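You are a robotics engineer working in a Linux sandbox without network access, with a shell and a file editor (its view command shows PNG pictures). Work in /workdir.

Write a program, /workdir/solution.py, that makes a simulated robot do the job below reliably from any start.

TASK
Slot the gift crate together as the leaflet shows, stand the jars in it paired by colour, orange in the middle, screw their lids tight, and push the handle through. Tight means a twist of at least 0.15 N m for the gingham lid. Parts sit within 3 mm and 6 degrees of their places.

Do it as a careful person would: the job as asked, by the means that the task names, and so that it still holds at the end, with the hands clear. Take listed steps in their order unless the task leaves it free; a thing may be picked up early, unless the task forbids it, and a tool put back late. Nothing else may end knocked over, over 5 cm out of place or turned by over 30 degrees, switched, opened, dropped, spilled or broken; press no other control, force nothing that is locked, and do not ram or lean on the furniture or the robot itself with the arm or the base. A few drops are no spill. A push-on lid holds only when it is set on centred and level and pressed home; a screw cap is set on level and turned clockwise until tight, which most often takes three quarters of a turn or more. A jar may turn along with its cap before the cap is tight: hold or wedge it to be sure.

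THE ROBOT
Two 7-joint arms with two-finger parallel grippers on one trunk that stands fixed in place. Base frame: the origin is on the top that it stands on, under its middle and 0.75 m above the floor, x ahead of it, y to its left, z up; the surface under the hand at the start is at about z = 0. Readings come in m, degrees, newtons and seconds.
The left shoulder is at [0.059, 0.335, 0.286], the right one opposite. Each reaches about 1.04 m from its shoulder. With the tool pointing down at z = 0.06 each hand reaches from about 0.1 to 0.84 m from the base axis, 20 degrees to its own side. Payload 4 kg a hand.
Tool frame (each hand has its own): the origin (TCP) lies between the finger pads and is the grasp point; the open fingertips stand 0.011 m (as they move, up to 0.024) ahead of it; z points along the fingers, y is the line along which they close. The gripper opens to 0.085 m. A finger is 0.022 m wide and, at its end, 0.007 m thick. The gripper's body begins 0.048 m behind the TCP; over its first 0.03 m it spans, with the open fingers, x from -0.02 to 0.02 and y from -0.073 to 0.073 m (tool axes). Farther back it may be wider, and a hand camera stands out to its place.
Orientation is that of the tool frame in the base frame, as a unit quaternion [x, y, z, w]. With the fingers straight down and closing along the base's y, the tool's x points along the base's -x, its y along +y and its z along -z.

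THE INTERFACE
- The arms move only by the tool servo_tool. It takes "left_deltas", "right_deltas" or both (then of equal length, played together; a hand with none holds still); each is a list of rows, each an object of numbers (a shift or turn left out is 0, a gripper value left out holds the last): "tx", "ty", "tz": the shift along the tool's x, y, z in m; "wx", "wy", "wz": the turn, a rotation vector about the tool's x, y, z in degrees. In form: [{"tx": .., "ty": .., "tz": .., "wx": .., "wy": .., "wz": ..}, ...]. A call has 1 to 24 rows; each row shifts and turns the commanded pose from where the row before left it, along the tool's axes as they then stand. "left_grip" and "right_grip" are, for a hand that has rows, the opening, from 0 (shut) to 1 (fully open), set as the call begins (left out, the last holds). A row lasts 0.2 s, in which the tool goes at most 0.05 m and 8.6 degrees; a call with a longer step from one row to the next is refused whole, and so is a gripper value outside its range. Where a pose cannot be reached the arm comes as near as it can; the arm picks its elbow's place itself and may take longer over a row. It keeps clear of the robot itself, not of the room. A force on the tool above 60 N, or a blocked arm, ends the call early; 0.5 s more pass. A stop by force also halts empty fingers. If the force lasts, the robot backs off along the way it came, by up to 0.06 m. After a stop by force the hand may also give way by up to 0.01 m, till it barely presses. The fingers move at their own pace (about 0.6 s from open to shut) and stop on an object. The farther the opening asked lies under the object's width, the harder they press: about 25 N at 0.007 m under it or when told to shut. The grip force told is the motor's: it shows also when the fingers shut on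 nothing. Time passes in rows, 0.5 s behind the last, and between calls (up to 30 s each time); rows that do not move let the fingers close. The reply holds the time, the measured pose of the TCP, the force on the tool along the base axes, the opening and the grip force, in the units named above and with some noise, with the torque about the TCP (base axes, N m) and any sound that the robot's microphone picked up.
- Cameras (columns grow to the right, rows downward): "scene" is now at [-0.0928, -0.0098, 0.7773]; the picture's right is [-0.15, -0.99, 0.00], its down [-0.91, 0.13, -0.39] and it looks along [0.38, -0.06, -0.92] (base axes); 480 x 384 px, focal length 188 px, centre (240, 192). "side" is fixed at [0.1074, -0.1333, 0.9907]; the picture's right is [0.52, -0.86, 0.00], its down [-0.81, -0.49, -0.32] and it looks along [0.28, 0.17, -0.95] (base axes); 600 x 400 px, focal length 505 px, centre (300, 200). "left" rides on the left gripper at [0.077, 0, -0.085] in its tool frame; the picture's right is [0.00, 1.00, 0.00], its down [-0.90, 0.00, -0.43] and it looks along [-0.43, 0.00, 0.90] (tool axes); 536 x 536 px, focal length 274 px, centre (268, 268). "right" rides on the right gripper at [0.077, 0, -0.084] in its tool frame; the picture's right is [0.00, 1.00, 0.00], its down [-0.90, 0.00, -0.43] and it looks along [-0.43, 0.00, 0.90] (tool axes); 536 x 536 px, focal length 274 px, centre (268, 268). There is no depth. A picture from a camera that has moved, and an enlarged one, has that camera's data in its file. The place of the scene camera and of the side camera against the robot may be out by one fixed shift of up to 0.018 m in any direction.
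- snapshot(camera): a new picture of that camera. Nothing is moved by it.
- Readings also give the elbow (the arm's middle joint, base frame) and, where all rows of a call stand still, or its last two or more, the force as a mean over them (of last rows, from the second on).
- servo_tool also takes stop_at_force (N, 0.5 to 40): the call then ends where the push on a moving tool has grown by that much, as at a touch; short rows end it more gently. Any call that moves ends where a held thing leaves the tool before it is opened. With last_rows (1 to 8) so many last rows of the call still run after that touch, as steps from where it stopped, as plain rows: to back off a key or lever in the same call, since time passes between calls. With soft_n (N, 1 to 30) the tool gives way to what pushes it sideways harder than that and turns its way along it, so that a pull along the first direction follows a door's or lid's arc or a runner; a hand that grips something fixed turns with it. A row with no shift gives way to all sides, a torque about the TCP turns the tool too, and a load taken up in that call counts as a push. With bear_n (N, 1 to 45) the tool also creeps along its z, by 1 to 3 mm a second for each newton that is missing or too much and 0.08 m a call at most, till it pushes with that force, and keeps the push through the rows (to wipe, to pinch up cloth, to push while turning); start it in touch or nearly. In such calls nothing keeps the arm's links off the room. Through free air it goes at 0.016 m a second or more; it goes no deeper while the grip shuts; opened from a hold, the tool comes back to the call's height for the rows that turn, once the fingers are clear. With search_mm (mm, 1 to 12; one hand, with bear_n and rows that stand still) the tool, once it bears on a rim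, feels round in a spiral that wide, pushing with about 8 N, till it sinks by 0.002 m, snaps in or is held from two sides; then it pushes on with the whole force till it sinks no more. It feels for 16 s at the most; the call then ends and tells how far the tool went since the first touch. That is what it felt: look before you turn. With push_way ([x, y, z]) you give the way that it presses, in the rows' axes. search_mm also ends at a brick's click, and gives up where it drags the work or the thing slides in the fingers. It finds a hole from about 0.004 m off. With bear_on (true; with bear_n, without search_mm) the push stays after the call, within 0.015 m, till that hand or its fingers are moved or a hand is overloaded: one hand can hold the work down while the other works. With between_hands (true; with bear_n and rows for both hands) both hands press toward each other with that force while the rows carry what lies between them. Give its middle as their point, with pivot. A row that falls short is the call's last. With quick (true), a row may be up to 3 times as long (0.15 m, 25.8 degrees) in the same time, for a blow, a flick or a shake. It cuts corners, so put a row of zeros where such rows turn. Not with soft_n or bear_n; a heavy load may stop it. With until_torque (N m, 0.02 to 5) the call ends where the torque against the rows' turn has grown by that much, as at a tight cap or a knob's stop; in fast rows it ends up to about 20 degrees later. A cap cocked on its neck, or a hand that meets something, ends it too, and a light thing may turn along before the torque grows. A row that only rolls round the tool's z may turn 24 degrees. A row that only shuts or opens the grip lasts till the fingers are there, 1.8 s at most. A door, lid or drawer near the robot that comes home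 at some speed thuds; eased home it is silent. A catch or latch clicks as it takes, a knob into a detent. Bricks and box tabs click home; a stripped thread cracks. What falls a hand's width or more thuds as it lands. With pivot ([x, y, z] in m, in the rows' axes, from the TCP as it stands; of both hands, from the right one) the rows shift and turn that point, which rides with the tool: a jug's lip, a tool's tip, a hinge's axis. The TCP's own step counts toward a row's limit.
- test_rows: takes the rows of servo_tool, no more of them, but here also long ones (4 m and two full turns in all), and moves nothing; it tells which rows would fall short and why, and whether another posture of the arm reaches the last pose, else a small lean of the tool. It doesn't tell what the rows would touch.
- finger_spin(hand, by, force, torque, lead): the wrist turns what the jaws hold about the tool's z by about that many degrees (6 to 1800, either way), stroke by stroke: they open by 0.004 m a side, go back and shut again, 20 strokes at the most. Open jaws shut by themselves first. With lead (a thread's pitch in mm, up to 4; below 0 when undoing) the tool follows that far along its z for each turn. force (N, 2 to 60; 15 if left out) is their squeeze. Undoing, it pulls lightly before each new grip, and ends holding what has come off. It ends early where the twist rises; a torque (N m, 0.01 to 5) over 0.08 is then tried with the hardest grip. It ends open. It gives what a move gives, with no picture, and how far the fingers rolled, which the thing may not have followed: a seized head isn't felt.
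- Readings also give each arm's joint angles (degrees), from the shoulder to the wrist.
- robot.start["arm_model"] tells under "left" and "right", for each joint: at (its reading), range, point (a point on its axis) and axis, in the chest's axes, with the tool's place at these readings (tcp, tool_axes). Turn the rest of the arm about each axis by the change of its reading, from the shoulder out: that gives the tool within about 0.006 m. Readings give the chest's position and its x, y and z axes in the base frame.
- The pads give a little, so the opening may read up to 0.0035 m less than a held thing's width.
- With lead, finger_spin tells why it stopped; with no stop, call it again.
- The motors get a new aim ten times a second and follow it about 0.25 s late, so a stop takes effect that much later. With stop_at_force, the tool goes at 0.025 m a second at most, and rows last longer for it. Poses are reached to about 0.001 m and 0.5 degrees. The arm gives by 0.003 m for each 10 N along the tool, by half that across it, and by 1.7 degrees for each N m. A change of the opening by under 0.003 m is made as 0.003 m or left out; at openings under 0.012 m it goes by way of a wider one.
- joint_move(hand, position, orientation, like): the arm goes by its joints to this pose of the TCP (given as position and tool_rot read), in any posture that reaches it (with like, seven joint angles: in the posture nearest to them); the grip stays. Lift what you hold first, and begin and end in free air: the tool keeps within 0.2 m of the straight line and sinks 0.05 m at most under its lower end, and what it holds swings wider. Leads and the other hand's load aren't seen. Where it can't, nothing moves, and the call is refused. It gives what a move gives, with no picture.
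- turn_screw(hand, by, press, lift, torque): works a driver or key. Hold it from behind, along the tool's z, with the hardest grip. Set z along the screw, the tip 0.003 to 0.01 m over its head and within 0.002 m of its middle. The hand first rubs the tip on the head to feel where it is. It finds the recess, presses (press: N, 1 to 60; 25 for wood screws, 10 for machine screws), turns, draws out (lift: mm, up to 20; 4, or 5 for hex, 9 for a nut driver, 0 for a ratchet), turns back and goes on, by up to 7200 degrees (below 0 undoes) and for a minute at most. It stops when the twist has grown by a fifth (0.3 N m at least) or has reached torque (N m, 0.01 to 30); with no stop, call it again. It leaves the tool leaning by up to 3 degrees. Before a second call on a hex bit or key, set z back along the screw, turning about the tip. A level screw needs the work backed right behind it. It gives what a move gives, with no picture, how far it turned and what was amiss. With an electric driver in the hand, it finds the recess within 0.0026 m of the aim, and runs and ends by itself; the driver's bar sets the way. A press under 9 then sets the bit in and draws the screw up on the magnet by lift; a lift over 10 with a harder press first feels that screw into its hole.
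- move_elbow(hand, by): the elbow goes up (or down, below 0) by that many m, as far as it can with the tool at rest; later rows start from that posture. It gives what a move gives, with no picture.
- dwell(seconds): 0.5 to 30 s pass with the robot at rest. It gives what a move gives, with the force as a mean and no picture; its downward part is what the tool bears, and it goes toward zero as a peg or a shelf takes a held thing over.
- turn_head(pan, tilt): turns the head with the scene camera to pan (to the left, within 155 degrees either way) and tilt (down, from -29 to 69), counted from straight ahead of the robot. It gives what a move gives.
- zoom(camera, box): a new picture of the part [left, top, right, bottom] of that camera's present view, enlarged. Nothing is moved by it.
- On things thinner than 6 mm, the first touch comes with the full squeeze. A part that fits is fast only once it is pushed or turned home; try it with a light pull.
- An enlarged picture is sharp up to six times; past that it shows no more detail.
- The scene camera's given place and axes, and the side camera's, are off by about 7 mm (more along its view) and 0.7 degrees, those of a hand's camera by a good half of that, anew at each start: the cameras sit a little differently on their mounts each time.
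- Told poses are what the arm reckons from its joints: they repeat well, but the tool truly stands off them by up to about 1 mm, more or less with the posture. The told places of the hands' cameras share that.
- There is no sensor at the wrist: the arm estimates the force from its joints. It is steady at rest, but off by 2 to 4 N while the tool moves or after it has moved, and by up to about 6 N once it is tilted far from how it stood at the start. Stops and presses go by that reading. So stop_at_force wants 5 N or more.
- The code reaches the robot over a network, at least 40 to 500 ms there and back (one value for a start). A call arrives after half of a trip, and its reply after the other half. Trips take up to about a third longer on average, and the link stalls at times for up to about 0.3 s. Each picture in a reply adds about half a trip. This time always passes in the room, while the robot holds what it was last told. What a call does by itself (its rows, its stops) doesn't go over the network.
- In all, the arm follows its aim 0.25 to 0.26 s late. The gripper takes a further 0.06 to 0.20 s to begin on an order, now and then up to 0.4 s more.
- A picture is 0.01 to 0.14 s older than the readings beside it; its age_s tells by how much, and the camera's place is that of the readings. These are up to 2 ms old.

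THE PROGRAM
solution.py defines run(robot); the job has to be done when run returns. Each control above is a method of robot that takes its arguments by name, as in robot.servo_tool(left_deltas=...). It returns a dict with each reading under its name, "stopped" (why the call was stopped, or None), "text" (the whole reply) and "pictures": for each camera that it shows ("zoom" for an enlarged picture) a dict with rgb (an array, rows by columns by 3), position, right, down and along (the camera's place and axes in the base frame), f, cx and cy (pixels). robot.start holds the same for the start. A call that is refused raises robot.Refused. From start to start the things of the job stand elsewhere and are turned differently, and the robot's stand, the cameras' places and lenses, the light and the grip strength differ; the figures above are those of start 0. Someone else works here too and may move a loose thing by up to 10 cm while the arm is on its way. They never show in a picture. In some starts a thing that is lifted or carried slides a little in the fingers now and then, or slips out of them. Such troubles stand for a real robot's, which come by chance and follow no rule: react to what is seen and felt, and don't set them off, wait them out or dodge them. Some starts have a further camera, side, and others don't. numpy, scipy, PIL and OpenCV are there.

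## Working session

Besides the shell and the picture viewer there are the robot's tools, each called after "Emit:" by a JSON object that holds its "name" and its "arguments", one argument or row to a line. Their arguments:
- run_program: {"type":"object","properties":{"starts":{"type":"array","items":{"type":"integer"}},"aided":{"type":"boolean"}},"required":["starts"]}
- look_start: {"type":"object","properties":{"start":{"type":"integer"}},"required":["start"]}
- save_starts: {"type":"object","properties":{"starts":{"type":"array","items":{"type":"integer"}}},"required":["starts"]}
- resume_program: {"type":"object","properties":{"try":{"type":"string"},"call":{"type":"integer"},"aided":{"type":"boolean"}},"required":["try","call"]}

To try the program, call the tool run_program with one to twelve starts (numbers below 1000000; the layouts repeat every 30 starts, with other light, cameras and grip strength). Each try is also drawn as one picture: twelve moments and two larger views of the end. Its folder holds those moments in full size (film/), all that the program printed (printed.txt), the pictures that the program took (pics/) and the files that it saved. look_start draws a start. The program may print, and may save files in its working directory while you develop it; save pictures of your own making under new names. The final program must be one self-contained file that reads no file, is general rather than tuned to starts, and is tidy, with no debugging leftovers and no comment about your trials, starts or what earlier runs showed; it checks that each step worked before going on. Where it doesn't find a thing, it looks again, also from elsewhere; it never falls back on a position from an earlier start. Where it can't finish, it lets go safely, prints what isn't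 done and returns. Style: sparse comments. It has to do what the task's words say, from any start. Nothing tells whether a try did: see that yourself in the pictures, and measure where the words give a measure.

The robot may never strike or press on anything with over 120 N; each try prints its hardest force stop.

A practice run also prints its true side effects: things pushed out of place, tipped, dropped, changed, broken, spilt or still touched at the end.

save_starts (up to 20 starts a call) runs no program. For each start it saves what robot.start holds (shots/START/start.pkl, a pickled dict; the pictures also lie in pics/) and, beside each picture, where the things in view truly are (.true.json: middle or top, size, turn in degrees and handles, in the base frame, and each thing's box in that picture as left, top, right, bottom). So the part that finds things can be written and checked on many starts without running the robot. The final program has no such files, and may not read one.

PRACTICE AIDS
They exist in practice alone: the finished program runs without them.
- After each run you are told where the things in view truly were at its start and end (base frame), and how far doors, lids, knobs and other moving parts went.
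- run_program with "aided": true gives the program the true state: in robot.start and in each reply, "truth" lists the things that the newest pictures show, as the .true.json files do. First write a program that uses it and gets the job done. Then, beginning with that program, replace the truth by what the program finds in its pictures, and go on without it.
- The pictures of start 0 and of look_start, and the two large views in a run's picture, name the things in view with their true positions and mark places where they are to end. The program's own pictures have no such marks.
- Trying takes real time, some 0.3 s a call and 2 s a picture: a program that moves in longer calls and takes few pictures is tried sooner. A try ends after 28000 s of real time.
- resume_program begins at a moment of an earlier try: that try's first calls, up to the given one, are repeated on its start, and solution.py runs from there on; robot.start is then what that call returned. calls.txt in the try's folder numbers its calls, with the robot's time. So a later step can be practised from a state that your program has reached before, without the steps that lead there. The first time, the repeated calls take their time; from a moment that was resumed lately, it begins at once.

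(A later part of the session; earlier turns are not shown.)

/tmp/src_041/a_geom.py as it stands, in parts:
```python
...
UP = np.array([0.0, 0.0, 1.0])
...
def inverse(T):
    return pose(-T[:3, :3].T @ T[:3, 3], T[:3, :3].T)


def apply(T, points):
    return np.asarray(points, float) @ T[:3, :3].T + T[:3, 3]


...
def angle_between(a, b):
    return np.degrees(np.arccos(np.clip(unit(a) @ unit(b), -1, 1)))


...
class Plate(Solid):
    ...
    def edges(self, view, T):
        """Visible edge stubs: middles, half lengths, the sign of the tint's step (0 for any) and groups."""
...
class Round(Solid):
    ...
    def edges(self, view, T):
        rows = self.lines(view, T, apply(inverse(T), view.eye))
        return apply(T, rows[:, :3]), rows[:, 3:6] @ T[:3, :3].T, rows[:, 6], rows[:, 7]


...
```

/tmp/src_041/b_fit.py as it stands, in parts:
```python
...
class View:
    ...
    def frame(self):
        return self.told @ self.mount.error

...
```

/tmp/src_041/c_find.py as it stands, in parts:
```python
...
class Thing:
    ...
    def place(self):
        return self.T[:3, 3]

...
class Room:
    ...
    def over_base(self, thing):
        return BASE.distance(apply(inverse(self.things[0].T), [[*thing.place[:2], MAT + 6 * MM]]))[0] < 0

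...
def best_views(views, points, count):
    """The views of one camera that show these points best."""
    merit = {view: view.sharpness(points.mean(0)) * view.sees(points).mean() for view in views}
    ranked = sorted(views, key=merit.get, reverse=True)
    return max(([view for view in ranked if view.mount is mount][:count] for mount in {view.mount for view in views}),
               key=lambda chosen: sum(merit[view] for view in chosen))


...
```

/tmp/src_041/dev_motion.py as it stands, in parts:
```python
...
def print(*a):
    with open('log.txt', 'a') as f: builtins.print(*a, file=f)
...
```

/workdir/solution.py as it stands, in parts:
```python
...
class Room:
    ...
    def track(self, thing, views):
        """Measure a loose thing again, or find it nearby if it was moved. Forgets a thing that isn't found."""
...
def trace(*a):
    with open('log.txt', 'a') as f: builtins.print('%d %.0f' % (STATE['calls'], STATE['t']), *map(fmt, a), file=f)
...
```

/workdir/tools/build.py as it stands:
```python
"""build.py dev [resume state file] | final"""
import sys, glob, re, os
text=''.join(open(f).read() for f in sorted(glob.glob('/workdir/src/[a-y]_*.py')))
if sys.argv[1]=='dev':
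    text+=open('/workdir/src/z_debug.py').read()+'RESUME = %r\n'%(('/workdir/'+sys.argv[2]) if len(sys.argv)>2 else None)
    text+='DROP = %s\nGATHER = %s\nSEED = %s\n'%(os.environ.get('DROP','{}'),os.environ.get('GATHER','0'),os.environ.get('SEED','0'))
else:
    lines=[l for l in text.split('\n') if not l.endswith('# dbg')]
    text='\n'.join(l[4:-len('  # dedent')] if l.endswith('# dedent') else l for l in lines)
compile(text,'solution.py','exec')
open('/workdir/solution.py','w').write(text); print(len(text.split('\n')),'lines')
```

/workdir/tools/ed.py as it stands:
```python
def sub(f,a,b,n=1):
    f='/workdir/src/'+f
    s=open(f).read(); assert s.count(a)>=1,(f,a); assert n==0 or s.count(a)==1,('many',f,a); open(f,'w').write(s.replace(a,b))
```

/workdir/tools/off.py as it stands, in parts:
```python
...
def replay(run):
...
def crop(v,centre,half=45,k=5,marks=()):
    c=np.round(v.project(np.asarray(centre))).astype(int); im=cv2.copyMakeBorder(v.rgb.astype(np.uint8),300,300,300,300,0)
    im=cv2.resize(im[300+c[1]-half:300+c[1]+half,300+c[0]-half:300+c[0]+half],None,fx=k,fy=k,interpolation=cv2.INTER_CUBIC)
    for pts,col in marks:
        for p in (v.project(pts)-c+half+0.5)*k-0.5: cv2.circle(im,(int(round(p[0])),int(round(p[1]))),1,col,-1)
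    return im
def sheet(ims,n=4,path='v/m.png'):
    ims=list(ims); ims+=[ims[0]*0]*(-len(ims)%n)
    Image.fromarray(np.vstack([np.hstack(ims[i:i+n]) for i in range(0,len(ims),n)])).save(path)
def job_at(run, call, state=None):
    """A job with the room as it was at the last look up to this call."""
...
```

```bash
cd /workdir; cat src/z_debug.py | cut -c1-220
```

```text
import builtins, time, pickle, os, resource
cv2.setNumThreads(1)
np.set_printoptions(precision=4, suppress=True, linewidth=200)
STATE = dict(calls=0, truth=[], t=0, looks=[], t0=time.time(), job=None)
MODELS = {m.name: m for m in (BASE, END, SIDE, LONG, SHORT, JAR, LID, HANDLE)}
def fmt(a):
    if isinstance(a, (float, np.floating)): return '%.4g' % a
    if isinstance(a, np.ndarray) and a.shape == (4, 4): return '%s y%.2f' % ((a[:3, 3] * 1000).round(1), heading(a[:3, 0]))
    if isinstance(a, (tuple, list)): return '(' + ' '.join(map(fmt, a)) + ')'
    return str(a)
def trace(*a):
    with open('log.txt', 'a') as f: builtins.print('%d %.0f' % (STATE['calls'], STATE['t']), *map(fmt, a), file=f)
def heard(reply, why):
    sounds = [l for l in reply['text'].split('\n') if 'sound' in l or 'heard' in l or 'microphone' in l]
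    if sounds or why: trace('  ..', (why or '')[:100], sounds or '', [l[:200] for l in reply['text'].split('\n') if 'out of reach' in l] or '')
def drift(arm, path, options):
    with open('drift.txt', 'a') as f: builtins.print(STATE['calls'], arm.name[0], 'H' if arm.held else '-', len(path) - 1, '%.0f' % (1000 * np.linalg.norm(path[0][:3] - path[-1][:3])), list(options), ((arm.measured(arm.s
def looked(arm, view, reply):
    drift(arm, [arm.stance], {'look': 1})
    STATE['looks'].append(dict(call=STATE['calls'], arm=arm.name, tool=view.tool, opening=view.opening, other=(arm.other.opening, arm.other.tool),
        held=arm.held and (arm.held.model.name, arm.in_hand), truth=reply.get('truth'), things=dump(STATE['job'].room) if STATE['job'].room else None))
def dump(room):
    return dict(frame=room.frame, things=[(t.model.name, t.T, t.score, t.jam, t.seat) for t in room.things])
def compare(tag, thing):
    c = [t for t in STATE['truth'] if thing.model.name in t['name']]
    if not c: return trace(tag, thing.model.name, thing.T, 'tilt %.1f' % angle_between(thing.T[:3, 2], UP))
    t = min(c, key=lambda t: np.linalg.norm(t['centre'] - thing.place))
    if np.linalg.norm(t['centre'] - thing.place) > 0.03: return trace(tag, thing.model.name, thing.T, 'tilt %.1f' % angle_between(thing.T[:3, 2], UP))
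    trace(tag, thing.model.name, 'err', ((thing.place - t['centre']) * 1000).round(1), 'true', np.array(t['centre']), 'yaw %.1f/%s' % (heading(thing.T[:3, 0]), t['yaw']), 'tilt %.1f/%s' % (angle_between(thing.T[:3, 2], U
def save(job):
    pickle.dump(dict(drops=STATE.get('drops'), looks=STATE['looks'], mounts={a.name: (a.mount.error, a.mount.gain) for a in job.arms}), open('looks.pkl', 'wb'))
def checkpoint(job, step):
    r = job.room; k = job.steps.index(step) if step else len(job.steps)
    STATE['dropped'] = 0
    trace('=== step', k, step and step.name, 'real %.0f' % (time.time() - STATE['t0']))
    pickle.dump(dict(calls=STATE['calls'], room=dump(r), done=[s.thing and r.things.index(s.thing) for s in job.steps],
        rest={n: getattr(r, n) for n in ('centre', 'half', 'tray', 'tray_half')}, fixtures=[(f.model.pieces, f.T) for f in r.fixtures],
        arms=[(a.stance, a.mount.error, a.mount.gain, a.camera) for a in job.arms]), open('state%d.pkl' % k, 'wb'))
    save(job)
def restore(job):
    STATE['job'] = job
    if not RESUME: return False
    d = pickle.load(open(RESUME, 'rb')); STATE['calls'] = d['calls']
    r = job.room = Room.__new__(Room); r.__dict__.update(d['rest']); r.frame = d['room']['frame']; r.things = []
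    r.fixtures = [Thing(Solid(p), T) for p, T in d['fixtures']]; r.leaflet = r.fixtures[2] if len(r.fixtures) > 2 else None
    for name, T, score, jam, seat in d['room']['things']:
        t = Thing(MODELS[name], T, score); t.jam, t.seat = jam, seat; r.things.append(t)
    for s, k in zip(job.steps, d['done']): s.thing = k and r.things[k]; s.done = bool(k)
    for a, (stance, error, gain, camera) in zip(job.arms, d['arms']):
        a.stance, a.mount.error, a.mount.gain, a.camera, a.looks = stance, error, gain, camera, 1 if '016' in RESUME else 15
    return True
def finish(job):
    save(job); trace('=== end real %.0f' % (time.time() - STATE['t0']), 'cpu %.0f' % time.process_time(), 'MB', resource.getrusage(resource.RUSAGE_SELF).ru_maxrss // 1024)
def dropping(robot, k):
    """Test aid: open the fingers in mid carry now and then."""
    arm = next((a for a in STATE['job'].arms if a.held and a.name + '_deltas' in k), None) if STATE['job'] else None
    if arm is None or 'stop_at_force' in k or arm.name + '_grip' in k or arm.other.held: return None
    rng = STATE.setdefault('rng', np.random.default_rng(int(abs(robot.start['left_position'][0]) * 1e4) + SEED))
    if STATE.get('carry') is not arm.grasp or STATE.get('carried') is not arm.held or STATE.get('tries') != arm.held.tries:
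        STATE['carry'], STATE['carried'], STATE['tries'] = arm.grasp, arm.held, arm.held.tries
        chance = DROP.get(arm.held.model.name, 0) * STATE.get('armed', 1) * (STATE.get('dropped', 0) < 1)
        STATE['left'] = (rng.integers(3, 6) if rng.random() < 0.25 else rng.integers(6, 26)) if rng.random() < chance else 1e9
    rows = k[arm.name + '_deltas']
    if STATE['left'] > len(rows):
        STATE['left'] -= len(rows); return None
    n, key = max(int(STATE['left']), 1), arm.name + '_deltas'
    STATE['left'] = 1e9; STATE['calls'] += 3; STATE['dropped'] = STATE.get('dropped', 0) + 1
    lean = rng.normal(0, 3, 2) * (n > 2 or arm.held.place[2] > 0.09) * (not STATE['job'].room.threaded(arm.held))
    reply = robot.servo_tool(**{key: rows[:n] + [dict(wx=float(np.clip(lean[0], -5, 5)), wy=float(np.clip(lean[1], -5, 5)))] * (3 if n < 22 else 0)})
    arm.read(reply); trace('DROPPING', arm.held.model.name, arm.held.T, 'tilt %.0f' % angle_between(arm.held.T[:3, 2], UP))
    STATE.setdefault('drops', []).append(dict(call=STATE['calls'], name=arm.held.model.name, jam=arm.held.jam, T=arm.held.T))
    robot.servo_tool(**{key: (rows[n:n + 2] + [{}] * 4)[:4], arm.name + '_grip': float(min((arm.opening + 0.007) / 0.085, 1))})
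    reply = dict(robot.servo_tool(**{key: [{}] * 2, arm.name + '_grip': 0.0 if not STATE['job'].room.threaded(arm.held) else 0.3}))
    reply['stopped'] = 'the held thing left the tool (forced)'
    return reply
def gather(job):
    restore(job); job.get_bearings(); STATE['armed'] = 0
    built = [7, 7, 4, 2, 7, 0][int(abs(job.robot.start['left_position'][0]) * 1e4) % 6]
    order = job.steps[:built] + job.steps[built:7] + [job.steps[k] for k in (19, 7, 13, 9, 14, 11, 15, 8, 16, 10, 17)][:11 if built == 7 else 5]
    for k, step in enumerate(order):
        checkpoint(job, step); STATE['dropped'] = 0
        if k < built:
            job.carry_out(step); continue
        STATE['armed'] = 1
        try:
            arm = job.fetch(step, 0)
            for _ in range(3):
                job.travel(arm, arm.stance_for(pose([*(job.room.frame @ step.seat)[:2, 3], 0.2], arm.tool[:3, :3])))
                job.travel(arm, arm.park)
        except (Trouble, job.robot.Refused) as trouble:
            trace('TROUBLE', trouble); job.rise()
        if job.lost is not None:
            place, job.lost = job.lost, None
            try: job.look_about(place, 0, slanted=True)
            except Trouble as trouble: trace('TROUBLE', trouble); job.rise()
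    checkpoint(job, None)
class Spy:
    def __init__(self, robot):
        self.robot, self.start, self.Refused = robot, dict(robot.start), robot.Refused
        if RESUME: self.start['pictures'] = pickle.load(open('/workdir/shots/0/start.pkl', 'rb'))['pictures']
    def __getattr__(self, name):
        def call(**k):
            reply = dropping(self.robot, k) if name == 'servo_tool' and DROP else None
            if reply is None:
                STATE['calls'] += 1
                reply = getattr(self.robot, name)(**k)
            STATE['truth'] = reply.get('truth') or STATE['truth']; STATE['t'] = reply.get('time_s', STATE['t'])
            return reply
        return call
plain_run = run
def run(robot):
    if GATHER: Job.work = gather
    try:
        plain_run(Spy(robot))
    except Exception:
        import traceback; trace(traceback.format_exc()); save(STATE['job']); raise
```

```bash
cd /workdir; grep -n "# dbg" src/[a-f]_*.py | grep -v "^\S*\s*trace(\|^\S*\s*compare(" | cut -c1-200; grep -n -B2 "lost neighbour" src/f_job.py
```

```text
src/c_find.py:439:        LOG.extend((model.name, 0, t.place.round(3), round(t.score, 2), t.jam, t.T) for t in tried)  # dbg
src/c_find.py:576:LOG = []  # dbg
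src/d_arm.py:130:            heard(reply, why)  # dbg
src/d_arm.py:138:        drift(self, path, options)  # dbg
src/d_arm.py:183:        looked(self, view, reply)  # dbg
src/f_job.py:307:        if not restore(self):  # dbg
src/f_job.py:310:            if step.done: continue  # dbg
src/f_job.py:311:            checkpoint(self, step)  # dbg
src/f_job.py:313:        checkpoint(self, None)  # dbg
src/f_job.py:959:    finish(job)  # dbg
558-                if views[-1].sees(apply(other.T, other.model.corners), self.room.others(other)).mean() > 0.85 and len(views) == 1:
559-                    if not self.room.track(other, views):
560:                        trace('lost neighbour', other.model.name, other.place)  # dbg
```

```bash
cd /workdir; sed -n 1,250p src/a_geom.py
```

```text
from contextlib import suppress
from functools import cached_property, lru_cache
from itertools import product

import cv2
import numpy as np
from scipy.optimize import least_squares
from scipy.spatial import ConvexHull
from scipy.spatial.transform import Rotation

MM = 1e-3
DOWN = np.diag([-1.0, 1.0, -1.0])
UP = np.array([0.0, 0.0, 1.0])
MAT = 9 * MM
LEAD, THREAD, WEDGED, TIGHT = 4.5 * MM, 180, 27.5, 0.15
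LID_WIDTH, LID_RELEASE = 42 * MM, 48 * MM
SURE = 0.55


class Trouble(Exception):
    pass


# ---------------------------------------------------------------- geometry

def rot(axis, degrees):
    R, angle, k = np.eye(3), np.radians(degrees), 'xyz'.index(axis)
    R[k - 2, k - 2] = R[k - 1, k - 1] = np.cos(angle)
    R[k - 1, k - 2], R[k - 2, k - 1] = np.sin(angle), -np.sin(angle)
    return R


def spin(vector):
    return Rotation.from_rotvec(vector).as_matrix()


def spin_of(R):
    return Rotation.from_matrix(R).as_rotvec()


def pose(p=(0, 0, 0), R=np.eye(3)):
    T = np.eye(4)
    T[:3, :3], T[:3, 3] = R, p
    return T


def inverse(T):
    return pose(-T[:3, :3].T @ T[:3, 3], T[:3, :3].T)


def apply(T, points):
    return np.asarray(points, float) @ T[:3, :3].T + T[:3, 3]


def unit(v):
    return v / np.maximum(np.linalg.norm(v, axis=-1, keepdims=True), 1e-12)


def wrap(angle, period=360.0):
    return (angle + period / 2) % period - period / 2


def heading(v):
    return np.degrees(np.arctan2(v[1], v[0]))


def angle_between(a, b):
    return np.degrees(np.arccos(np.clip(unit(a) @ unit(b), -1, 1)))


def swing(a, b):
    """The shortest turn from one direction to another."""
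    return spin(unit(np.cross(a, b)) * np.radians(angle_between(a, b)))


def facing(yaw, lean_x=0.0, lean_y=0.0):
    return spin(np.radians([lean_x, lean_y, 0])) @ rot('z', yaw) @ DOWN


def frame_of(stance):
    return pose(stance[:3], facing(*stance[3:]))


def angles_of(R, near):
    lean = unit(np.cross(R[:, 2], UP)) * angle_between(R[:, 2], -UP)
    return np.r_[near + wrap(heading(spin(-np.radians(lean)) @ -R[:, 0]) - near), lean[:2]]


def apart(A, B):
    """The distance and the angle between two poses."""
    cosine = (np.trace(A[:3, :3].T @ B[:3, :3]) - 1) / 2
    return np.linalg.norm(A[:3, 3] - B[:3, 3]), np.degrees(np.arccos(np.clip(cosine, -1, 1)))


def close_to(A, B, distance, degrees):
    return all(np.less(apart(A, B), (distance, degrees)))


def shifted(T, shift, R=np.eye(3)):
    """A pose moved along the base's axes and turned about its own origin."""
    return pose(T[:3, 3] + shift, R @ T[:3, :3])


def x_up(T):
    """The pose turned about its z so that its x points as far up as it can."""
    return T @ pose(R=rot('z', heading(T[2, :2])))


class Solid:
    """A union of convex pieces, each given by its corners."""

    def __init__(self, pieces):
        self.pieces = [np.asarray(piece, float) for piece in pieces]
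        self.planes = [np.unique(ConvexHull(piece).equations.round(7), axis=0) for piece in self.pieces]
        self.corners = np.vstack(self.pieces)
        self.reach = np.linalg.norm(self.corners, axis=1).max()

    @cached_property
    def skin(self):
        """Points along the edges of the pieces."""
        points = []
        for piece in self.pieces:
            for a, b in {(min(i, j), max(i, j)) for face in ConvexHull(piece).simplices for i, j in zip(face, np.roll(face, 1))}:
                points.append(np.linspace(piece[a], piece[b], min(int(np.linalg.norm(piece[a] - piece[b]) / 0.005), 30) + 2))
        points = np.vstack(points)
        return points[np.unique(np.round(points / 0.002), axis=0, return_index=True)[1]]

    def distance(self, points):
        return np.min([(points @ eq[:, :3].T + eq[:, 3]).max(1) for eq in self.planes], axis=0)

    def hides(self, points, eye, grow):
        hidden = np.zeros(len(points), bool)
        for eq in self.planes:
            at_point = points @ eq[:, :3].T + eq[:, 3] - grow
            slope = eq[:, :3] @ eye + eq[:, 3] - grow - at_point
            cross = -at_point / np.where(np.abs(slope) < 1e-12, 1e-12, slope)
            enter = np.where(slope <= -1e-12, cross, 0).max(1)
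            leave = np.where(slope > -1e-12, cross, 1).min(1)
            hidden |= np.maximum(enter, 0) < np.minimum(leave, 1)
        return hidden


def gap(a, A, b, B, within):
    """The distance between two posed solids, as far as it is less than within."""
    pairs = [(a, b, inverse(B) @ A), (b, a, inverse(A) @ B)]
    for one, other, T in pairs:
        corners = apply(T, one.corners)
        if (corners.min(0) > other.corners.max(0) + within).any() or (corners.max(0) < other.corners.min(0) - within).any():
            return within
    least = within
    for one, other, T in pairs:
        points = apply(T, one.skin)
        points = points[((points > other.corners.min(0) - within) & (points < other.corners.max(0) + within)).all(1)]
        least = other.distance(points).min(initial=least)
    return least


def hidden(points, eye, around, grow=0.0):
    """Which points the solids round about hide from an eye."""
    return sum((solid.hides(apply(inverse(T), points), apply(inverse(T), eye), grow) for solid, T in around), np.zeros(len(points))) > 0


def extrude(polygon, thickness):
    return np.array([(x, y, z) for y in (-thickness / 2, thickness / 2) for x, z in polygon], float)


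def box(x, y, z):
    return np.array([(a, b, c) for a in x for b in y for c in z], float)


def panel(x0, x1, z0, z1, top=0.0, bottom=0.0):
    lower = [(x0, z0 + bottom), (x0 + bottom, z0), (x1 - bottom, z0), (x1, z0 + bottom)]
    upper = [(x1, z1 - top), (x1 - top, z1), (x0 + top, z1), (x0, z1 - top)]
    return (lower if bottom else lower[1:3]) + (upper if top else upper[1:3])


def both_sides(polygon):
    return [polygon, [(-x, z) for x, z in reversed(polygon)]]


def ring(radius, z, count=32):
    a = np.arange(count) * 2 * np.pi / count
    return np.c_[radius * np.cos(a), radius * np.sin(a), np.full(count, z)]


def rounded_square(half, corner, z, count=32):
    circle = ring(1.15 * half, 0, count)
    core = np.clip(circle, corner - half, half - corner)
    return core + corner * unit(circle - core) + [0, 0, z]


class Plate(Solid):
    """A flat part: x along it, y through it, z up, origin in its middle. Outlines are in mm, anticlockwise."""

    def __init__(self, name, polygons, thickness=8.0, hole=None):
        every = np.vstack(polygons)
        centre = (every.min(0) + every.max(0)) / 2
        polygons = [(np.array(p, float) - centre) * MM for p in polygons]
        self.name, self.thickness, self.tint = name, thickness * MM, shade
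        self.length, self.height = np.ptp(every, axis=0) * MM
        self.turns = [np.eye(3), rot('z', 180)]
        super().__init__([extrude(p, self.thickness) for p in polygons])
        rows = []
        across = np.array([0.0, 1.0, 0.0])
        for polygon in polygons:
            a = np.insert(polygon, 1, 0, axis=1)
            b = np.roll(a, -1, axis=0)
            span = np.linalg.norm(b - a, axis=1)
            way = unit(b - a)
            out = np.cross(across, way)
            for k in range(len(a)):
                line = a[k] + np.outer(np.arange(0.25 * MM, span[k], 0.5 * MM), way[k])
                free = np.r_[0, self.distance(line + 0.3 * MM * out[k]) > 0, 0]
                for i, j in np.flatnonzero(np.diff(free)).reshape(-1, 2):
                    size = (j - i) * 0.5 * MM
                    count = int(np.ceil(size / (9 * MM)))
                    for n in range(count * (size > 3 * MM)):
                        middle = a[k] + way[k] * (i * 0.5 * MM + size * (n + 0.5) / count)
                        for s in (-1, 1):
                            rows.append([*(middle + across * s * self.thickness / 2), *(way[k] * size / count * 0.35),
                                         *(across * s), *out[k], 20 * MM, self.thickness])
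                beside = [a[k] + 0.5 * MM * way[k] + 0.3 * MM * out[k], a[k] - 0.5 * MM * way[k - 1] + 0.3 * MM * out[k - 1]]
                if (self.distance(np.array(beside)) > 0).all():
                    rows.append([*a[k], *(across * self.thickness * 0.3), *out[k - 1], *out[k], span[k - 1], span[k]])
        if hole:
            self.hole = np.array([0, 0, (hole[0] - centre[1]) * MM])
            for out in ring(1, 0, 12)[:, [0, 2, 1]]:
                for s in (-1, 1):
                    rows.append([*(self.hole + out * hole[1] * MM + across * s * self.thickness / 2),
                                 *(np.cross(across, out) * MM), *(across * s), *(across * s), 20 * MM, -20 * MM])
        rows = np.array(rows)
        self.middles, self.halves = rows[:, :3], rows[:, 3:6]
        self.normals, self.widths = rows[:, 6:12].reshape(-1, 2, 3), rows[:, 12:]
        lengthwise = np.abs(unit(self.halves)[:, 0]) > 0.9
        self.groups = np.where(lengthwise, self.middles[:, 2] > 0, 3 + np.round(self.middles[:, 0] / self.length * 2 * 0.7))

    def edges(self, view, T):
        """Visible edge stubs: middles, half lengths, the sign of the tint's step (0 for any) and groups."""
        eye = apply(inverse(T), view.eye)
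        sight = eye - self.middles
        cosine = np.einsum('nkj,nj->nk', self.normals, unit(sight))
        pixels = self.widths * cosine * view.f / np.linalg.norm(sight, axis=1)[:, None]
        outline = (pixels.max(1) > 0) & (pixels.min(1) <= 0) & (cosine.max(1) > 0)
        crease = (pixels.min(1) > 2.5) & (np.einsum('nj,nj->n', *self.normals.transpose(1, 0, 2)) < 0.9)
        keep = np.flatnonzero(outline | crease)
        keep = keep[~self.hides(self.middles[keep], eye, -0.05 * MM)]
        return apply(T, self.middles[keep]), self.halves[keep] @ T[:3, :3].T, np.zeros(len(keep)), self.groups[keep]


def stubs(a, b, sign, group, sides=(UP, UP)):
```

```bash
cd /workdir; sed -n 250,435p src/a_geom.py; python3 - <<'E'
import sys; sys.path.insert(0,'tools')
from ed import sub
sub('f_job.py',"""                    if not self.room.track(other, views):
                        trace('lost neighbour', other.model.name, other.place)  # dbg
""","""                    self.room.track(other, views)
                    trace('lost neighbour', other.model.name, other.place) if other not in self.room.things else 0  # dbg
""")
E
python3 tools/build.py final; python3 -m pyflakes solution.py 2>&1 | head
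```

```text
def stubs(a, b, sign, group, sides=(UP, UP)):
    """Edge stubs along lines, in mm: middle, half length, sign, group and two ways that must both point to the eye."""
    counts = np.ceil(np.linalg.norm(b - a, axis=1) / 9).astype(int)
    line = np.repeat(np.arange(len(a)), counts)
    steps = (b - a)[line] / counts[line, None]
    middles = a[line] + steps * (np.arange(len(line)) - np.searchsorted(line, line) + 0.5)[:, None]
    rest = (np.broadcast_to(column, (len(a), width))[line] for column, width in zip((sign, group, *sides), (1, 1, 3, 3)))
    return np.hstack([middles * MM, steps * 0.35 * MM, *rest])


def loop(points, sign, group, way, radial=0):
    """Stubs round a closed line that shows from one way; with radial, only on its near (1) or far (-1) side."""
    following = np.roll(points, -1, axis=0)
    return stubs(points, following, sign, group, (way, 1.5 * radial * unit((points + following) * [1, 1, 0]) if radial else way))


def checks(size, radius, z):
    """Stubs of a gingham pattern with a corner in the middle."""
    k, j = np.array([(k, j) for k in range(-6, 7) for j in range(-6, 6) if (j + k) % 2 and np.hypot(k, j + 0.5) * size < radius]).T
    a, b = (np.c_[k * size, (j + part) * size, np.full(len(k), z)] for part in (0.07, 0.93))
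    sign = (1 - 2 * (k % 2))[:, None]
    return [stubs(a, b, sign, 2), stubs(b[:, [1, 0, 2]], a[:, [1, 0, 2]], sign, 3)]


class Round(Solid):
    """A turned part about z, origin in its middle, seen by its silhouette and by marks on it. Sizes in mm."""

    def __init__(self, name, pieces, tint, sign=0, marks=(), folds=1):
        super().__init__([piece * MM for piece in pieces])
        self.name, self.tint, self.sign, self.marks = name, tint, sign, np.vstack([np.zeros((0, 14)), *marks])
        self.height = np.ptp(self.corners[:, 2])
        self.turns = [rot('z', 360 * k / folds) for k in range(folds)]

    def silhouette(self, view, T, corners):
        order = cv2.convexHull(view.project(apply(T, corners)).astype(np.float32), clockwise=True, returnPoints=False)[:, 0]
        return corners[order] / MM, corners[np.roll(order, -1)] / MM

    def showing(self, marks, eye):
        sight = unit(eye - marks[:, :3])
        return marks[np.minimum((sight * marks[:, 8:11]).sum(1), (sight * marks[:, 11:]).sum(1)) > 0.3]

    def lines(self, view, T, eye):
        a, b = self.silhouette(view, T, self.corners)
        ends = np.sign(a[:, 2:]) * (np.abs(a - b)[:, 2:] < 9) * (self.height > 0.1)
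        return np.vstack([self.showing(self.marks, eye), stubs(a, b, self.sign, 5 + ends)])

    def edges(self, view, T):
        rows = self.lines(view, T, apply(inverse(T), view.eye))
        return apply(T, rows[:, :3]), rows[:, 3:6] @ T[:3, :3].T, rows[:, 6], rows[:, 7]


class Jar(Round):
    """Clear glass. From above it shows by the top of the jam, from elsewhere also by the jam's outline and the labels."""

    def __init__(self):
        neck, shoulder, foot = ring(16.55, 21.4, 24), rounded_square(20.5, 7, 10), rounded_square(20.5, 7, -21.5)
        body = np.vstack([rounded_square(22, 7.5, z, 16) for z in (-26, 11)] + [ring(18, 16, 16)])
        super().__init__('jar', [body, np.vstack([ring(18, 16, 16), ring(18, 26, 16)])], shade, 0,
                         [loop(neck, 0, 0, UP), loop(shoulder, 0, 1, UP), loop(foot, 0, 3, -UP)], folds=4)
        self.jam = np.vstack([neck, shoulder, foot]) * MM
        self.collar = Solid([np.vstack([ring(18.5, 14, 16), ring(18.5, 20, 16)]) * MM])
        label = box((22,), (-12, 12), (-8, 4))[[0, 1, 3, 2]]
        self.labels = np.vstack([loop(label @ R.T, 0, 2, R[:, 0]) for R in self.turns])

    def lines(self, view, T, eye):
        rows = self.showing(self.marks, eye)
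        if unit(eye)[2] > 0:
            rows = rows[~self.collar.hides(rows[:, :3], eye, 0)]
        if unit(eye)[2] > 0.6:
            return rows
        a, b = self.silhouette(view, T, self.jam)
        real = (a[:, 2] > 15) == (b[:, 2] > 15)
        return np.vstack([rows, self.showing(self.labels, eye), stubs(a[real], b[real], 0, 5)])


def shade(rgb):
    lab = cv2.cvtColor(cv2.GaussianBlur(rgb, (0, 0), 0.6) / 255, cv2.COLOR_RGB2Lab)
    return lab * np.float32([1.0, 1.3, 1.3])


def doubled(lab):
    """Edge strength as a vector at twice the angle of the step, so that both senses add up."""
    gx, gy = cv2.Sobel(lab, -1, 0, 1, scale=0.25), cv2.Sobel(lab, -1, 1, 0, scale=0.25)
    xx, yy, xy = (cv2.transform(p, np.ones((1, 3))) for p in (gx * gx, gy * gy, gx * gy))
    return np.dstack([xx - yy, 2 * xy]) / (xx + yy + 30)[..., None]


def redness(rgb):
    r, g, b = cv2.split(cv2.GaussianBlur(rgb, (0, 0), 0.6))
    return 0.15 * np.maximum((r - g) - 1.2 * np.abs(g - b), -20)


def rosiness(rgb):
    """Red against white, with faint detail lifted, as under a glare."""
    r, g, _ = cv2.split(cv2.GaussianBlur(rgb, (0, 0), 0.6))
    rosy = 45 * (r - g) / (r + g + 20)
    detail = rosy - cv2.GaussianBlur(rosy, (0, 0), 3)
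    return rosy + detail * np.clip(4 / (cv2.GaussianBlur(np.abs(detail), (0, 0), 2) + 0.01) - 1, 0, 8)


def reddish(rgb):
    return cv2.morphologyEx(np.clip(redness(rgb), 0, 1), cv2.MORPH_CLOSE, np.ones((5, 5)))


def chequered(rgb):
    green = rgb[..., 1]
    return cv2.GaussianBlur(np.abs(green - cv2.GaussianBlur(green, (0, 0), 2)), (0, 0), 1.5) > 7


def hue_mask(low, high, saturation, value=(0.1, 2.0)):
    def mask(rgb):
        h, s, v = cv2.split(cv2.cvtColor(cv2.GaussianBlur(rgb, (0, 0), 0.8) / 255, cv2.COLOR_RGB2HSV))
        return ((h - low) % 360 <= high - low) & (s >= saturation[0]) & (s < saturation[1]) & (v > value[0]) & (v < value[1])
    return mask


GREEN, BLUE, FELT = hue_mask(65, 165, (0.1, 0.55)), hue_mask(175, 240, (0.1, 0.7)), hue_mask(175, 240, (0.2, 0.7))
WHITE, VIVID = hue_mask(0, 360, (0, 0.17), (0.45, 2.0)), hue_mask(0, 360, (0.6, 2))
JAMS = {'cherry': hue_mask(-20, 12, (0.5, 2)), 'apricot': hue_mask(14, 45, (0.35, 2)), 'grape': hue_mask(245, 320, (0.3, 2))}

END = Plate('end', [panel(-20, 20, 0, 11, bottom=1.5), panel(-70, 70, 11, 30),
                    *both_sides(panel(60.5, 70, 30, 49, top=1.5)),
                    [(-51.5, 30), (51.5, 30), (51.5, 49), (17.3, 104), (-17.3, 104), (-51.5, 49)],
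                    [(-17.3, 104), (17.3, 104), (16, 118.7), (11, 124.2), (4, 126), (-4, 126), (-11, 124.2), (-16, 118.7)]],
            hole=(111, 6.5))
SIDE = Plate('side', [panel(-98, 98, 19, 38), panel(-79.5, 79.5, 0, 19, bottom=1.5),
                      *both_sides(panel(88.5, 98, 0, 19, bottom=1.5))])
LONG = Plate('long divider', [panel(-79, 79, 0, 15), panel(-23.5, 23.5, 15, 30, top=1.5),
                              *both_sides(panel(32.5, 79, 15, 30, top=1.5))])
SHORT = Plate('short divider', [panel(-51, 51, 15, 30), *both_sides(panel(4.5, 51, 0, 15, bottom=1.5))])
BASE = Plate('base', [panel(-79.5, 79.5, -70, 70), *both_sides(panel(88.5, 100, -70, 70)),
                      *both_sides(panel(79.5, 88.5, 20.5, 70)), *both_sides(panel(79.5, 88.5, -70, -20.5))], 12.0)

JAR = Jar()
LID = Round('lid', [np.vstack([ring(21.3, -5.5, 24), ring(21.3, 3.7, 24), ring(20, 5.5, 24)])], redness, 1,
            [loop(ring(19.65, 5.5, 24), -1, 0, UP, 1)], folds=24)
HOLLOW = Round('lid', [LID.corners / MM], shade, 0, [loop(ring(18.8, -5.5, 24), 0, 0, -UP, -1), loop(ring(21.4, -5.5, 24), 0, 1, -UP, 1)])
GINGHAM = Round('lid', [LID.corners / MM], rosiness, 1, checks(3.25, 18, 5.5))
HANDLE = Round('handle', [np.vstack([ring(r, z * s, 16) for r, z in ((6, 98.5), (5, 99.5)) for s in (-1, 1)])], shade)


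# ---------------------------------------------------------------- gripper

def linkage(opening):
    """The finger's joint (y, z in mm, tool frame) for an opening in m."""
    y = opening / 2 / MM + 7.6
    return y, -77.0 + np.sqrt(57.15 ** 2 - (y - 12.7) ** 2)


def tip_reach(opening):
    return (linkage(opening)[1] + 44.6) * MM


def bar(a, b, radius, half_width):
    disc = ring(radius, 0, 8)[:, :2]
    return np.array([(x, y, z) for x in (-half_width, half_width) for y, z in np.vstack([disc + a, disc + b])])


@lru_cache(None)
def gripper_at(millimetres, whole):
    inner = millimetres / 2
    y, z = linkage(millimetres * MM)
    tip = z + 44.6
    swing = np.arcsin((y - 12.7) / 57.15)
    knuckle = np.array([30.6, -82.5]) + 31.7 * np.array([np.sin(swing + 0.97), np.cos(swing + 0.97)])
    outer = np.array([y + 17.7, z - 6.2])
    finger = [box((-11, 11), (inner, inner + 6.5), (tip - 37.5, tip)),
              box((-7.5, 7.5), (inner + 6.5, inner + 12.8), (z, tip - 6.3)),
              bar((y, z), outer, 6.2, 13.5), bar(outer, knuckle, 6.2, 13.5), bar(knuckle, (30.6, -82.5), 7, 6),
              bar((y, z), (12.7, -77), 6.2, 13.5), bar((0.7 * y + 3.8, 0.7 * z - 23), (12.7, -77), 6.2, 19.5)]
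    palm = np.vstack([box((-15, 15), (-21, 21), (-47, -48)), box((-15, 15), (-42, 42), (-78, -100))])
    behind = [np.vstack([ring(39, -95, 12), ring(39, -150, 12)]), np.vstack([ring(52, -150, 12), ring(52, -340, 12)]),
              box((-56, -29), (-13, 13), (-135, -79)), box((60, 96), (-15, 15), (-116, -79)),
              box((35, 70), (-8, 8), (-122, -98)), box((0, 75), (-48, 48), (-182, -150))]
    return Solid([p * MM for p in finger + [p * [1, -1, 1] for p in finger] + [palm] + behind * whole])


def fingers(opening):
    """The part of a hand that its own camera sees."""
    return gripper_at(round(opening / MM), False)


def hand(opening):
    return gripper_at(round(opening / MM), True)
2503 lines
python3.13: No module named pyflakes
```

```bash
cd /workdir; for s in 121 122 124 126 127; do echo "=== $s"; grep -E "DROPPING|=== step|TROUBLE" runs/041_start$s/log.txt | cut -c1-130 | awk '/=== step/{s=$0; next} /DROPPING/{print s; print; next} {print}' | uniq -f2 | head -34; done
```

```text
=== 121
49 82 === step 0 end real 166
65 129 DROPPING end [352.2 192.2 168.5] y89.83 tilt 8
65 133 TROUBLE the left arm was stopped: the held thing left the tool (forced)
93 210 TROUBLE the end was not gripped
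120 258 TROUBLE the end is not where it was
176 368 TROUBLE the end is out of reach
=== 122
273 521 === step 7 cherry jar real 500
289 545 DROPPING jar [ 433.4 -224.7   99.2] y0.12 tilt 10
289 550 TROUBLE the right arm was stopped: the held thing left the tool (forced)
390 752 === step 10 apricot jar real 744
405 770 DROPPING jar [ 521.9 -141.   190.4] y102.79 tilt 6
405 777 TROUBLE the right arm was stopped: the held thing left the tool (forced)
461 909 === step 11 grape jar real 910
480 937 DROPPING jar [375.4 -37.  112.8] y91.29 tilt 15
480 942 TROUBLE the right arm was stopped: the held thing left the tool (forced)
499 976 TROUBLE the jar is out of the fingers' reach
533 1057 TROUBLE the jar was set down for a new grip
538 1064 TROUBLE the jar is out of the fingers' reach
561 1110 TROUBLE the jar was set down for a new grip
566 1119 TROUBLE the jar is out of the fingers' reach
=== 124
111 221 === step 2 side real 253
126 238 DROPPING side [285.4   1.7 120.5] y89.95 tilt 4
126 246 TROUBLE the left arm was stopped: the held thing left the tool (forced)
173 351 === step 3 side real 392
188 369 DROPPING side [430.6  57.3 116.2] y91.33 tilt 20
188 375 TROUBLE the left arm was stopped: the held thing left the tool (forced)
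217 446 TROUBLE the side is out of reach
291 686 TROUBLE the right arm was stopped: out of reach
=== 126
49 85 === step 0 end real 169
64 133 DROPPING end [292.8 235.6 134. ] y89.91 tilt 15
64 137 TROUBLE the left arm was stopped: the held thing left the tool (forced)
94 214 TROUBLE the end was not gripped
252 476 === step 1 end real 440
297 564 DROPPING end [291.1 182.9 132.1] y110.06 tilt 80
297 570 TROUBLE the left arm was stopped: the held thing left the tool (forced)
569 1068 === step 9 apricot jar real 1250
584 1085 DROPPING jar [ 441.5 -337.4  131.9] y0.45 tilt 14
584 1090 TROUBLE the right arm was stopped: the held thing left the tool (forced)
843 1544 === step 15 apricot lid real 1650
859 1572 DROPPING lid [374.1 -35.3 163.6] y8.37 tilt 6
859 1580 TROUBLE the right arm was stopped: the held thing left the tool (forced)
878 1610 TROUBLE the lid is out of the fingers' reach
1050 1936 TROUBLE the lid was set down for a new grip
1056 1947 TROUBLE the lid is out of the fingers' reach
1078 2007 TROUBLE the lid was set down for a new grip
1083 2014 TROUBLE the lid is out of the fingers' reach
1029 1894 === step 17 grape lid real 1970
1102 2065 DROPPING lid [ 384.  -233.4  215.6] y75.55 tilt 10
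1102 2071 TROUBLE the right arm was stopped: the held thing left the tool (forced)
1144 2187 TROUBLE the lid was set down for a new grip
1189 2304 TROUBLE the right arm was stopped: stopped in row 13 (right hand): the held thing left the tool; the commanded pose is n
1228 2414 TROUBLE the lid was set down for a new grip
=== 127
133 284 TROUBLE the side slipped out
210 464 === step 4 long divider real 473
225 483 DROPPING long divider [398.  115.  167.9] y112.84 tilt 8
225 490 TROUBLE the left arm was stopped: the held thing left the tool (forced)
415 888 === step 10 apricot jar real 867
430 910 DROPPING jar [ 397.1 -119.6  191.8] y-50.92 tilt 10
430 917 TROUBLE the right arm was stopped: the held thing left the tool (forced)
449 954 TROUBLE the jar is out of the fingers' reach
```

```bash
cd /workdir; python3 tools/build.py dev; cat > tools/t3.py <<'E'
from off import *
ims=[]
for run,call in (('runs/041_start122',499),('runs/041_start127',449),('runs/041_start126',878),('runs/041_start124',217),('runs/041_start121',176)):
    job,vs=job_at(run,call)
    loose=[t for t in job.room.things if t.seat is None and np.linalg.norm((t.place-job.room.frame[:3,3])[:2])<0.22 and angle_between(t.T[:3,2],UP)>8]
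    print(run,[(t.model.name,apply(inverse(job.room.frame),t.place).round(3),t.T[:3,:3].round(2).tolist(),round(t.score,2)) for t in loose])
    t=min(loose,key=lambda t:np.linalg.norm((t.place-job.room.frame[:3,3])[:2]))
    for v in best_views(vs[-9:],t.place[None],7)[::2][:3]:
        ims.append(crop(v,t.place,70,2,[(t.model.edges(v,t.T)[0],(0,255,0))]))
sheet(ims,6)
E
python3 tools/t3.py
```

```text
2670 lines
runs/041_start122 [('handle', array([0.121, 0.061, 0.022]), [[0.02, 0.8, -0.6], [-0.02, 0.6, 0.8], [1.0, -0.0, 0.03]], np.float64(0.94))]
runs/041_start127 [('handle', array([ 0.18 , -0.006,  0.022]), [[0.0, 1.0, -0.0], [-0.0, 0.0, 1.0], [1.0, -0.0, 0.0]], np.float64(0.88)), ('lid', array([-0.1  , -0.189,  0.013]), [[0.86, 0.39, -0.33], [-0.42, 0.91, -0.0], [0.3, 0.14, 0.94]], np.float64(0.72))]
runs/041_start126 [('handle', array([0.176, 0.001, 0.023]), [[0.0, 1.0, -0.0], [-0.0, 0.0, 1.0], [1.0, 0.0, 0.0]], np.float64(0.89))]
runs/041_start124 [('handle', array([0.175, 0.   , 0.022]), [[0.0, 1.0, 0.0], [0.0, -0.0, 1.0], [1.0, 0.0, -0.0]], np.float64(0.9)), ('side', array([0.085, 0.062, 0.024]), [[0.02, -0.66, -0.75], [1.0, 0.02, 0.01], [0.0, -0.75, 0.66]], np.float64(0.95))]
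runs/041_start121 [('handle', array([0.176, 0.003, 0.024]), [[0.0, 1.0, -0.0], [-0.0, 0.0, 1.0], [1.0, -0.0, 0.0]], np.float64(0.91)), ('end', array([-0.058,  0.195,  0.055]), [[0.01, -0.53, -0.85], [1.0, 0.0, 0.01], [-0.0, -0.85, 0.53]], np.float64(0.87))]
```

View /workdir/v/m.png

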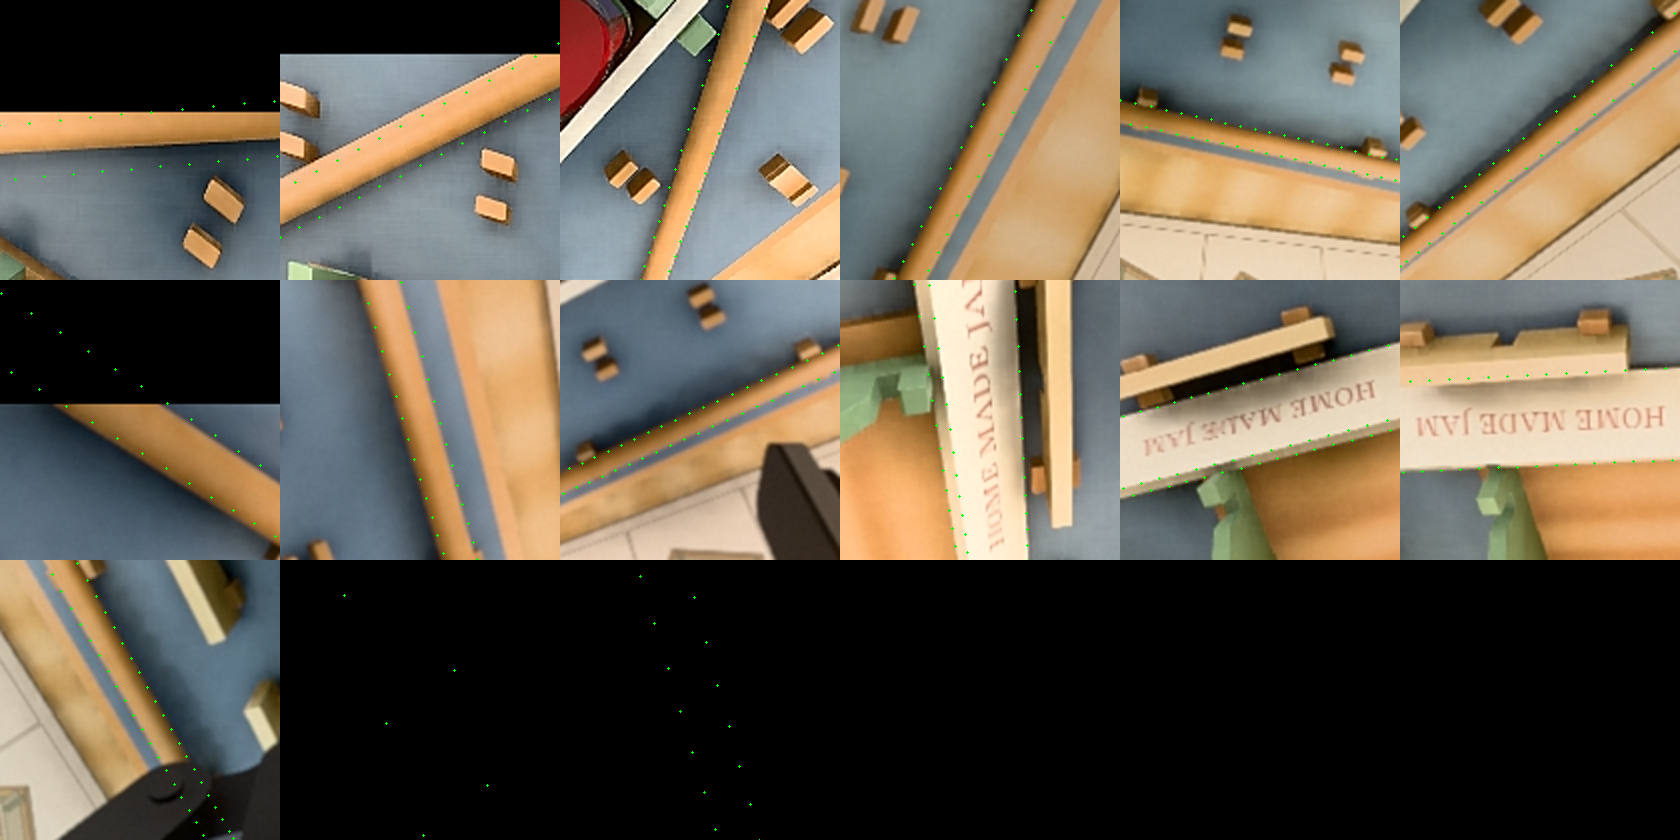

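```bash
cd /workdir; cat > tools/t3.py <<'E'
from off import *
ims=[]
for run,call in (('runs/041_start122',499),('runs/041_start127',449),('runs/041_start126',878)):
    job,_=job_at(run,call+4); _,vs=job_at(run,call)
    loose=[t for t in job.room.things if t.seat is None and job.room.over_base(t)]
    print(run,[(t.model.name,apply(inverse(job.room.frame),t.place).round(3),t.T[:3,:3].round(2).tolist(),round(t.score,2)) for t in loose])
    t=loose[0]
    for v in best_views(vs[-7:],t.place[None],7)[:5]:
        ims.append(crop(v,t.place,60,3,[(t.model.edges(v,t.T)[0],(0,255,0))]))
sheet(ims,5)
E
python3 tools/t3.py
```

```text
runs/041_start122 []Traceback (most recent call last):
  File "/workdir/tools/t3.py", line 7, in <module>
    t=loose[0]
      ~~~~~^^^
IndexError: list index out of range
```

View /workdir/v/m.png

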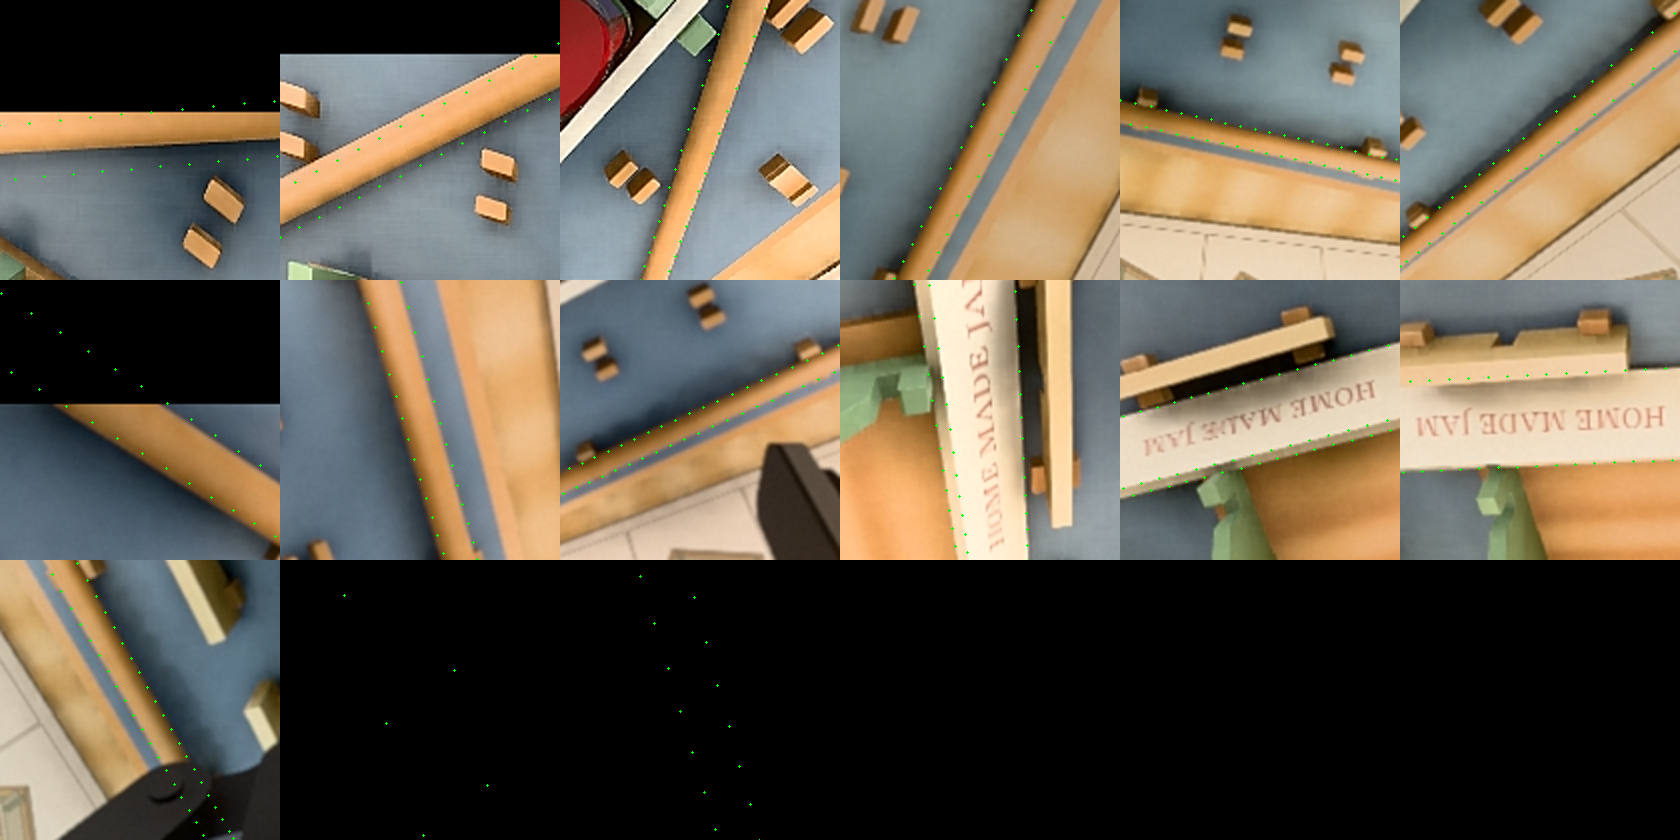

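```bash
cd /workdir; cat > tools/t3.py <<'E'
from off import *
ims=[]
for run,call in (('runs/041_start122',499),('runs/041_start127',449),('runs/041_start126',878)):
    allv=replay(run); nxt=[v.call for v in allv if v.call>call][0]
    job,_=job_at(run,nxt); vs=[v for v in allv if v.call<=call]
    loose=[t for t in job.room.things if t.seat is None and job.room.over_base(t)]
    print(run,nxt,[(t.model.name,apply(inverse(job.room.frame),t.place).round(3),t.T[:3,:3].round(2).tolist(),round(t.score,2)) for t in loose])
    t=loose[0]
    for v in best_views(vs[-7:],t.place[None],7)[:5]:
        ims.append(crop(v,t.place,60,3,[(t.model.edges(v,t.T)[0],(0,255,0))]))
sheet(ims,5)
E
python3 tools/t3.py
```

```text
runs/041_start122 504 [('jar', array([ 0.028, -0.055,  0.069]), [[0.01, -0.36, 0.93], [0.85, -0.5, -0.2], [0.53, 0.79, 0.3]], np.float64(0.81))]
runs/041_start127 454 [('jar', array([ 0.021, -0.052,  0.065]), [[-0.8, 0.55, -0.24], [-0.3, -0.02, 0.95], [0.52, 0.84, 0.18]], np.float64(0.71))]
runs/041_start126 883 [('lid', array([ 0.009, -0.039,  0.072]), [[-0.54, 0.61, 0.58], [0.43, 0.79, -0.43], [-0.73, 0.02, -0.69]], np.float64(0.65))]
```

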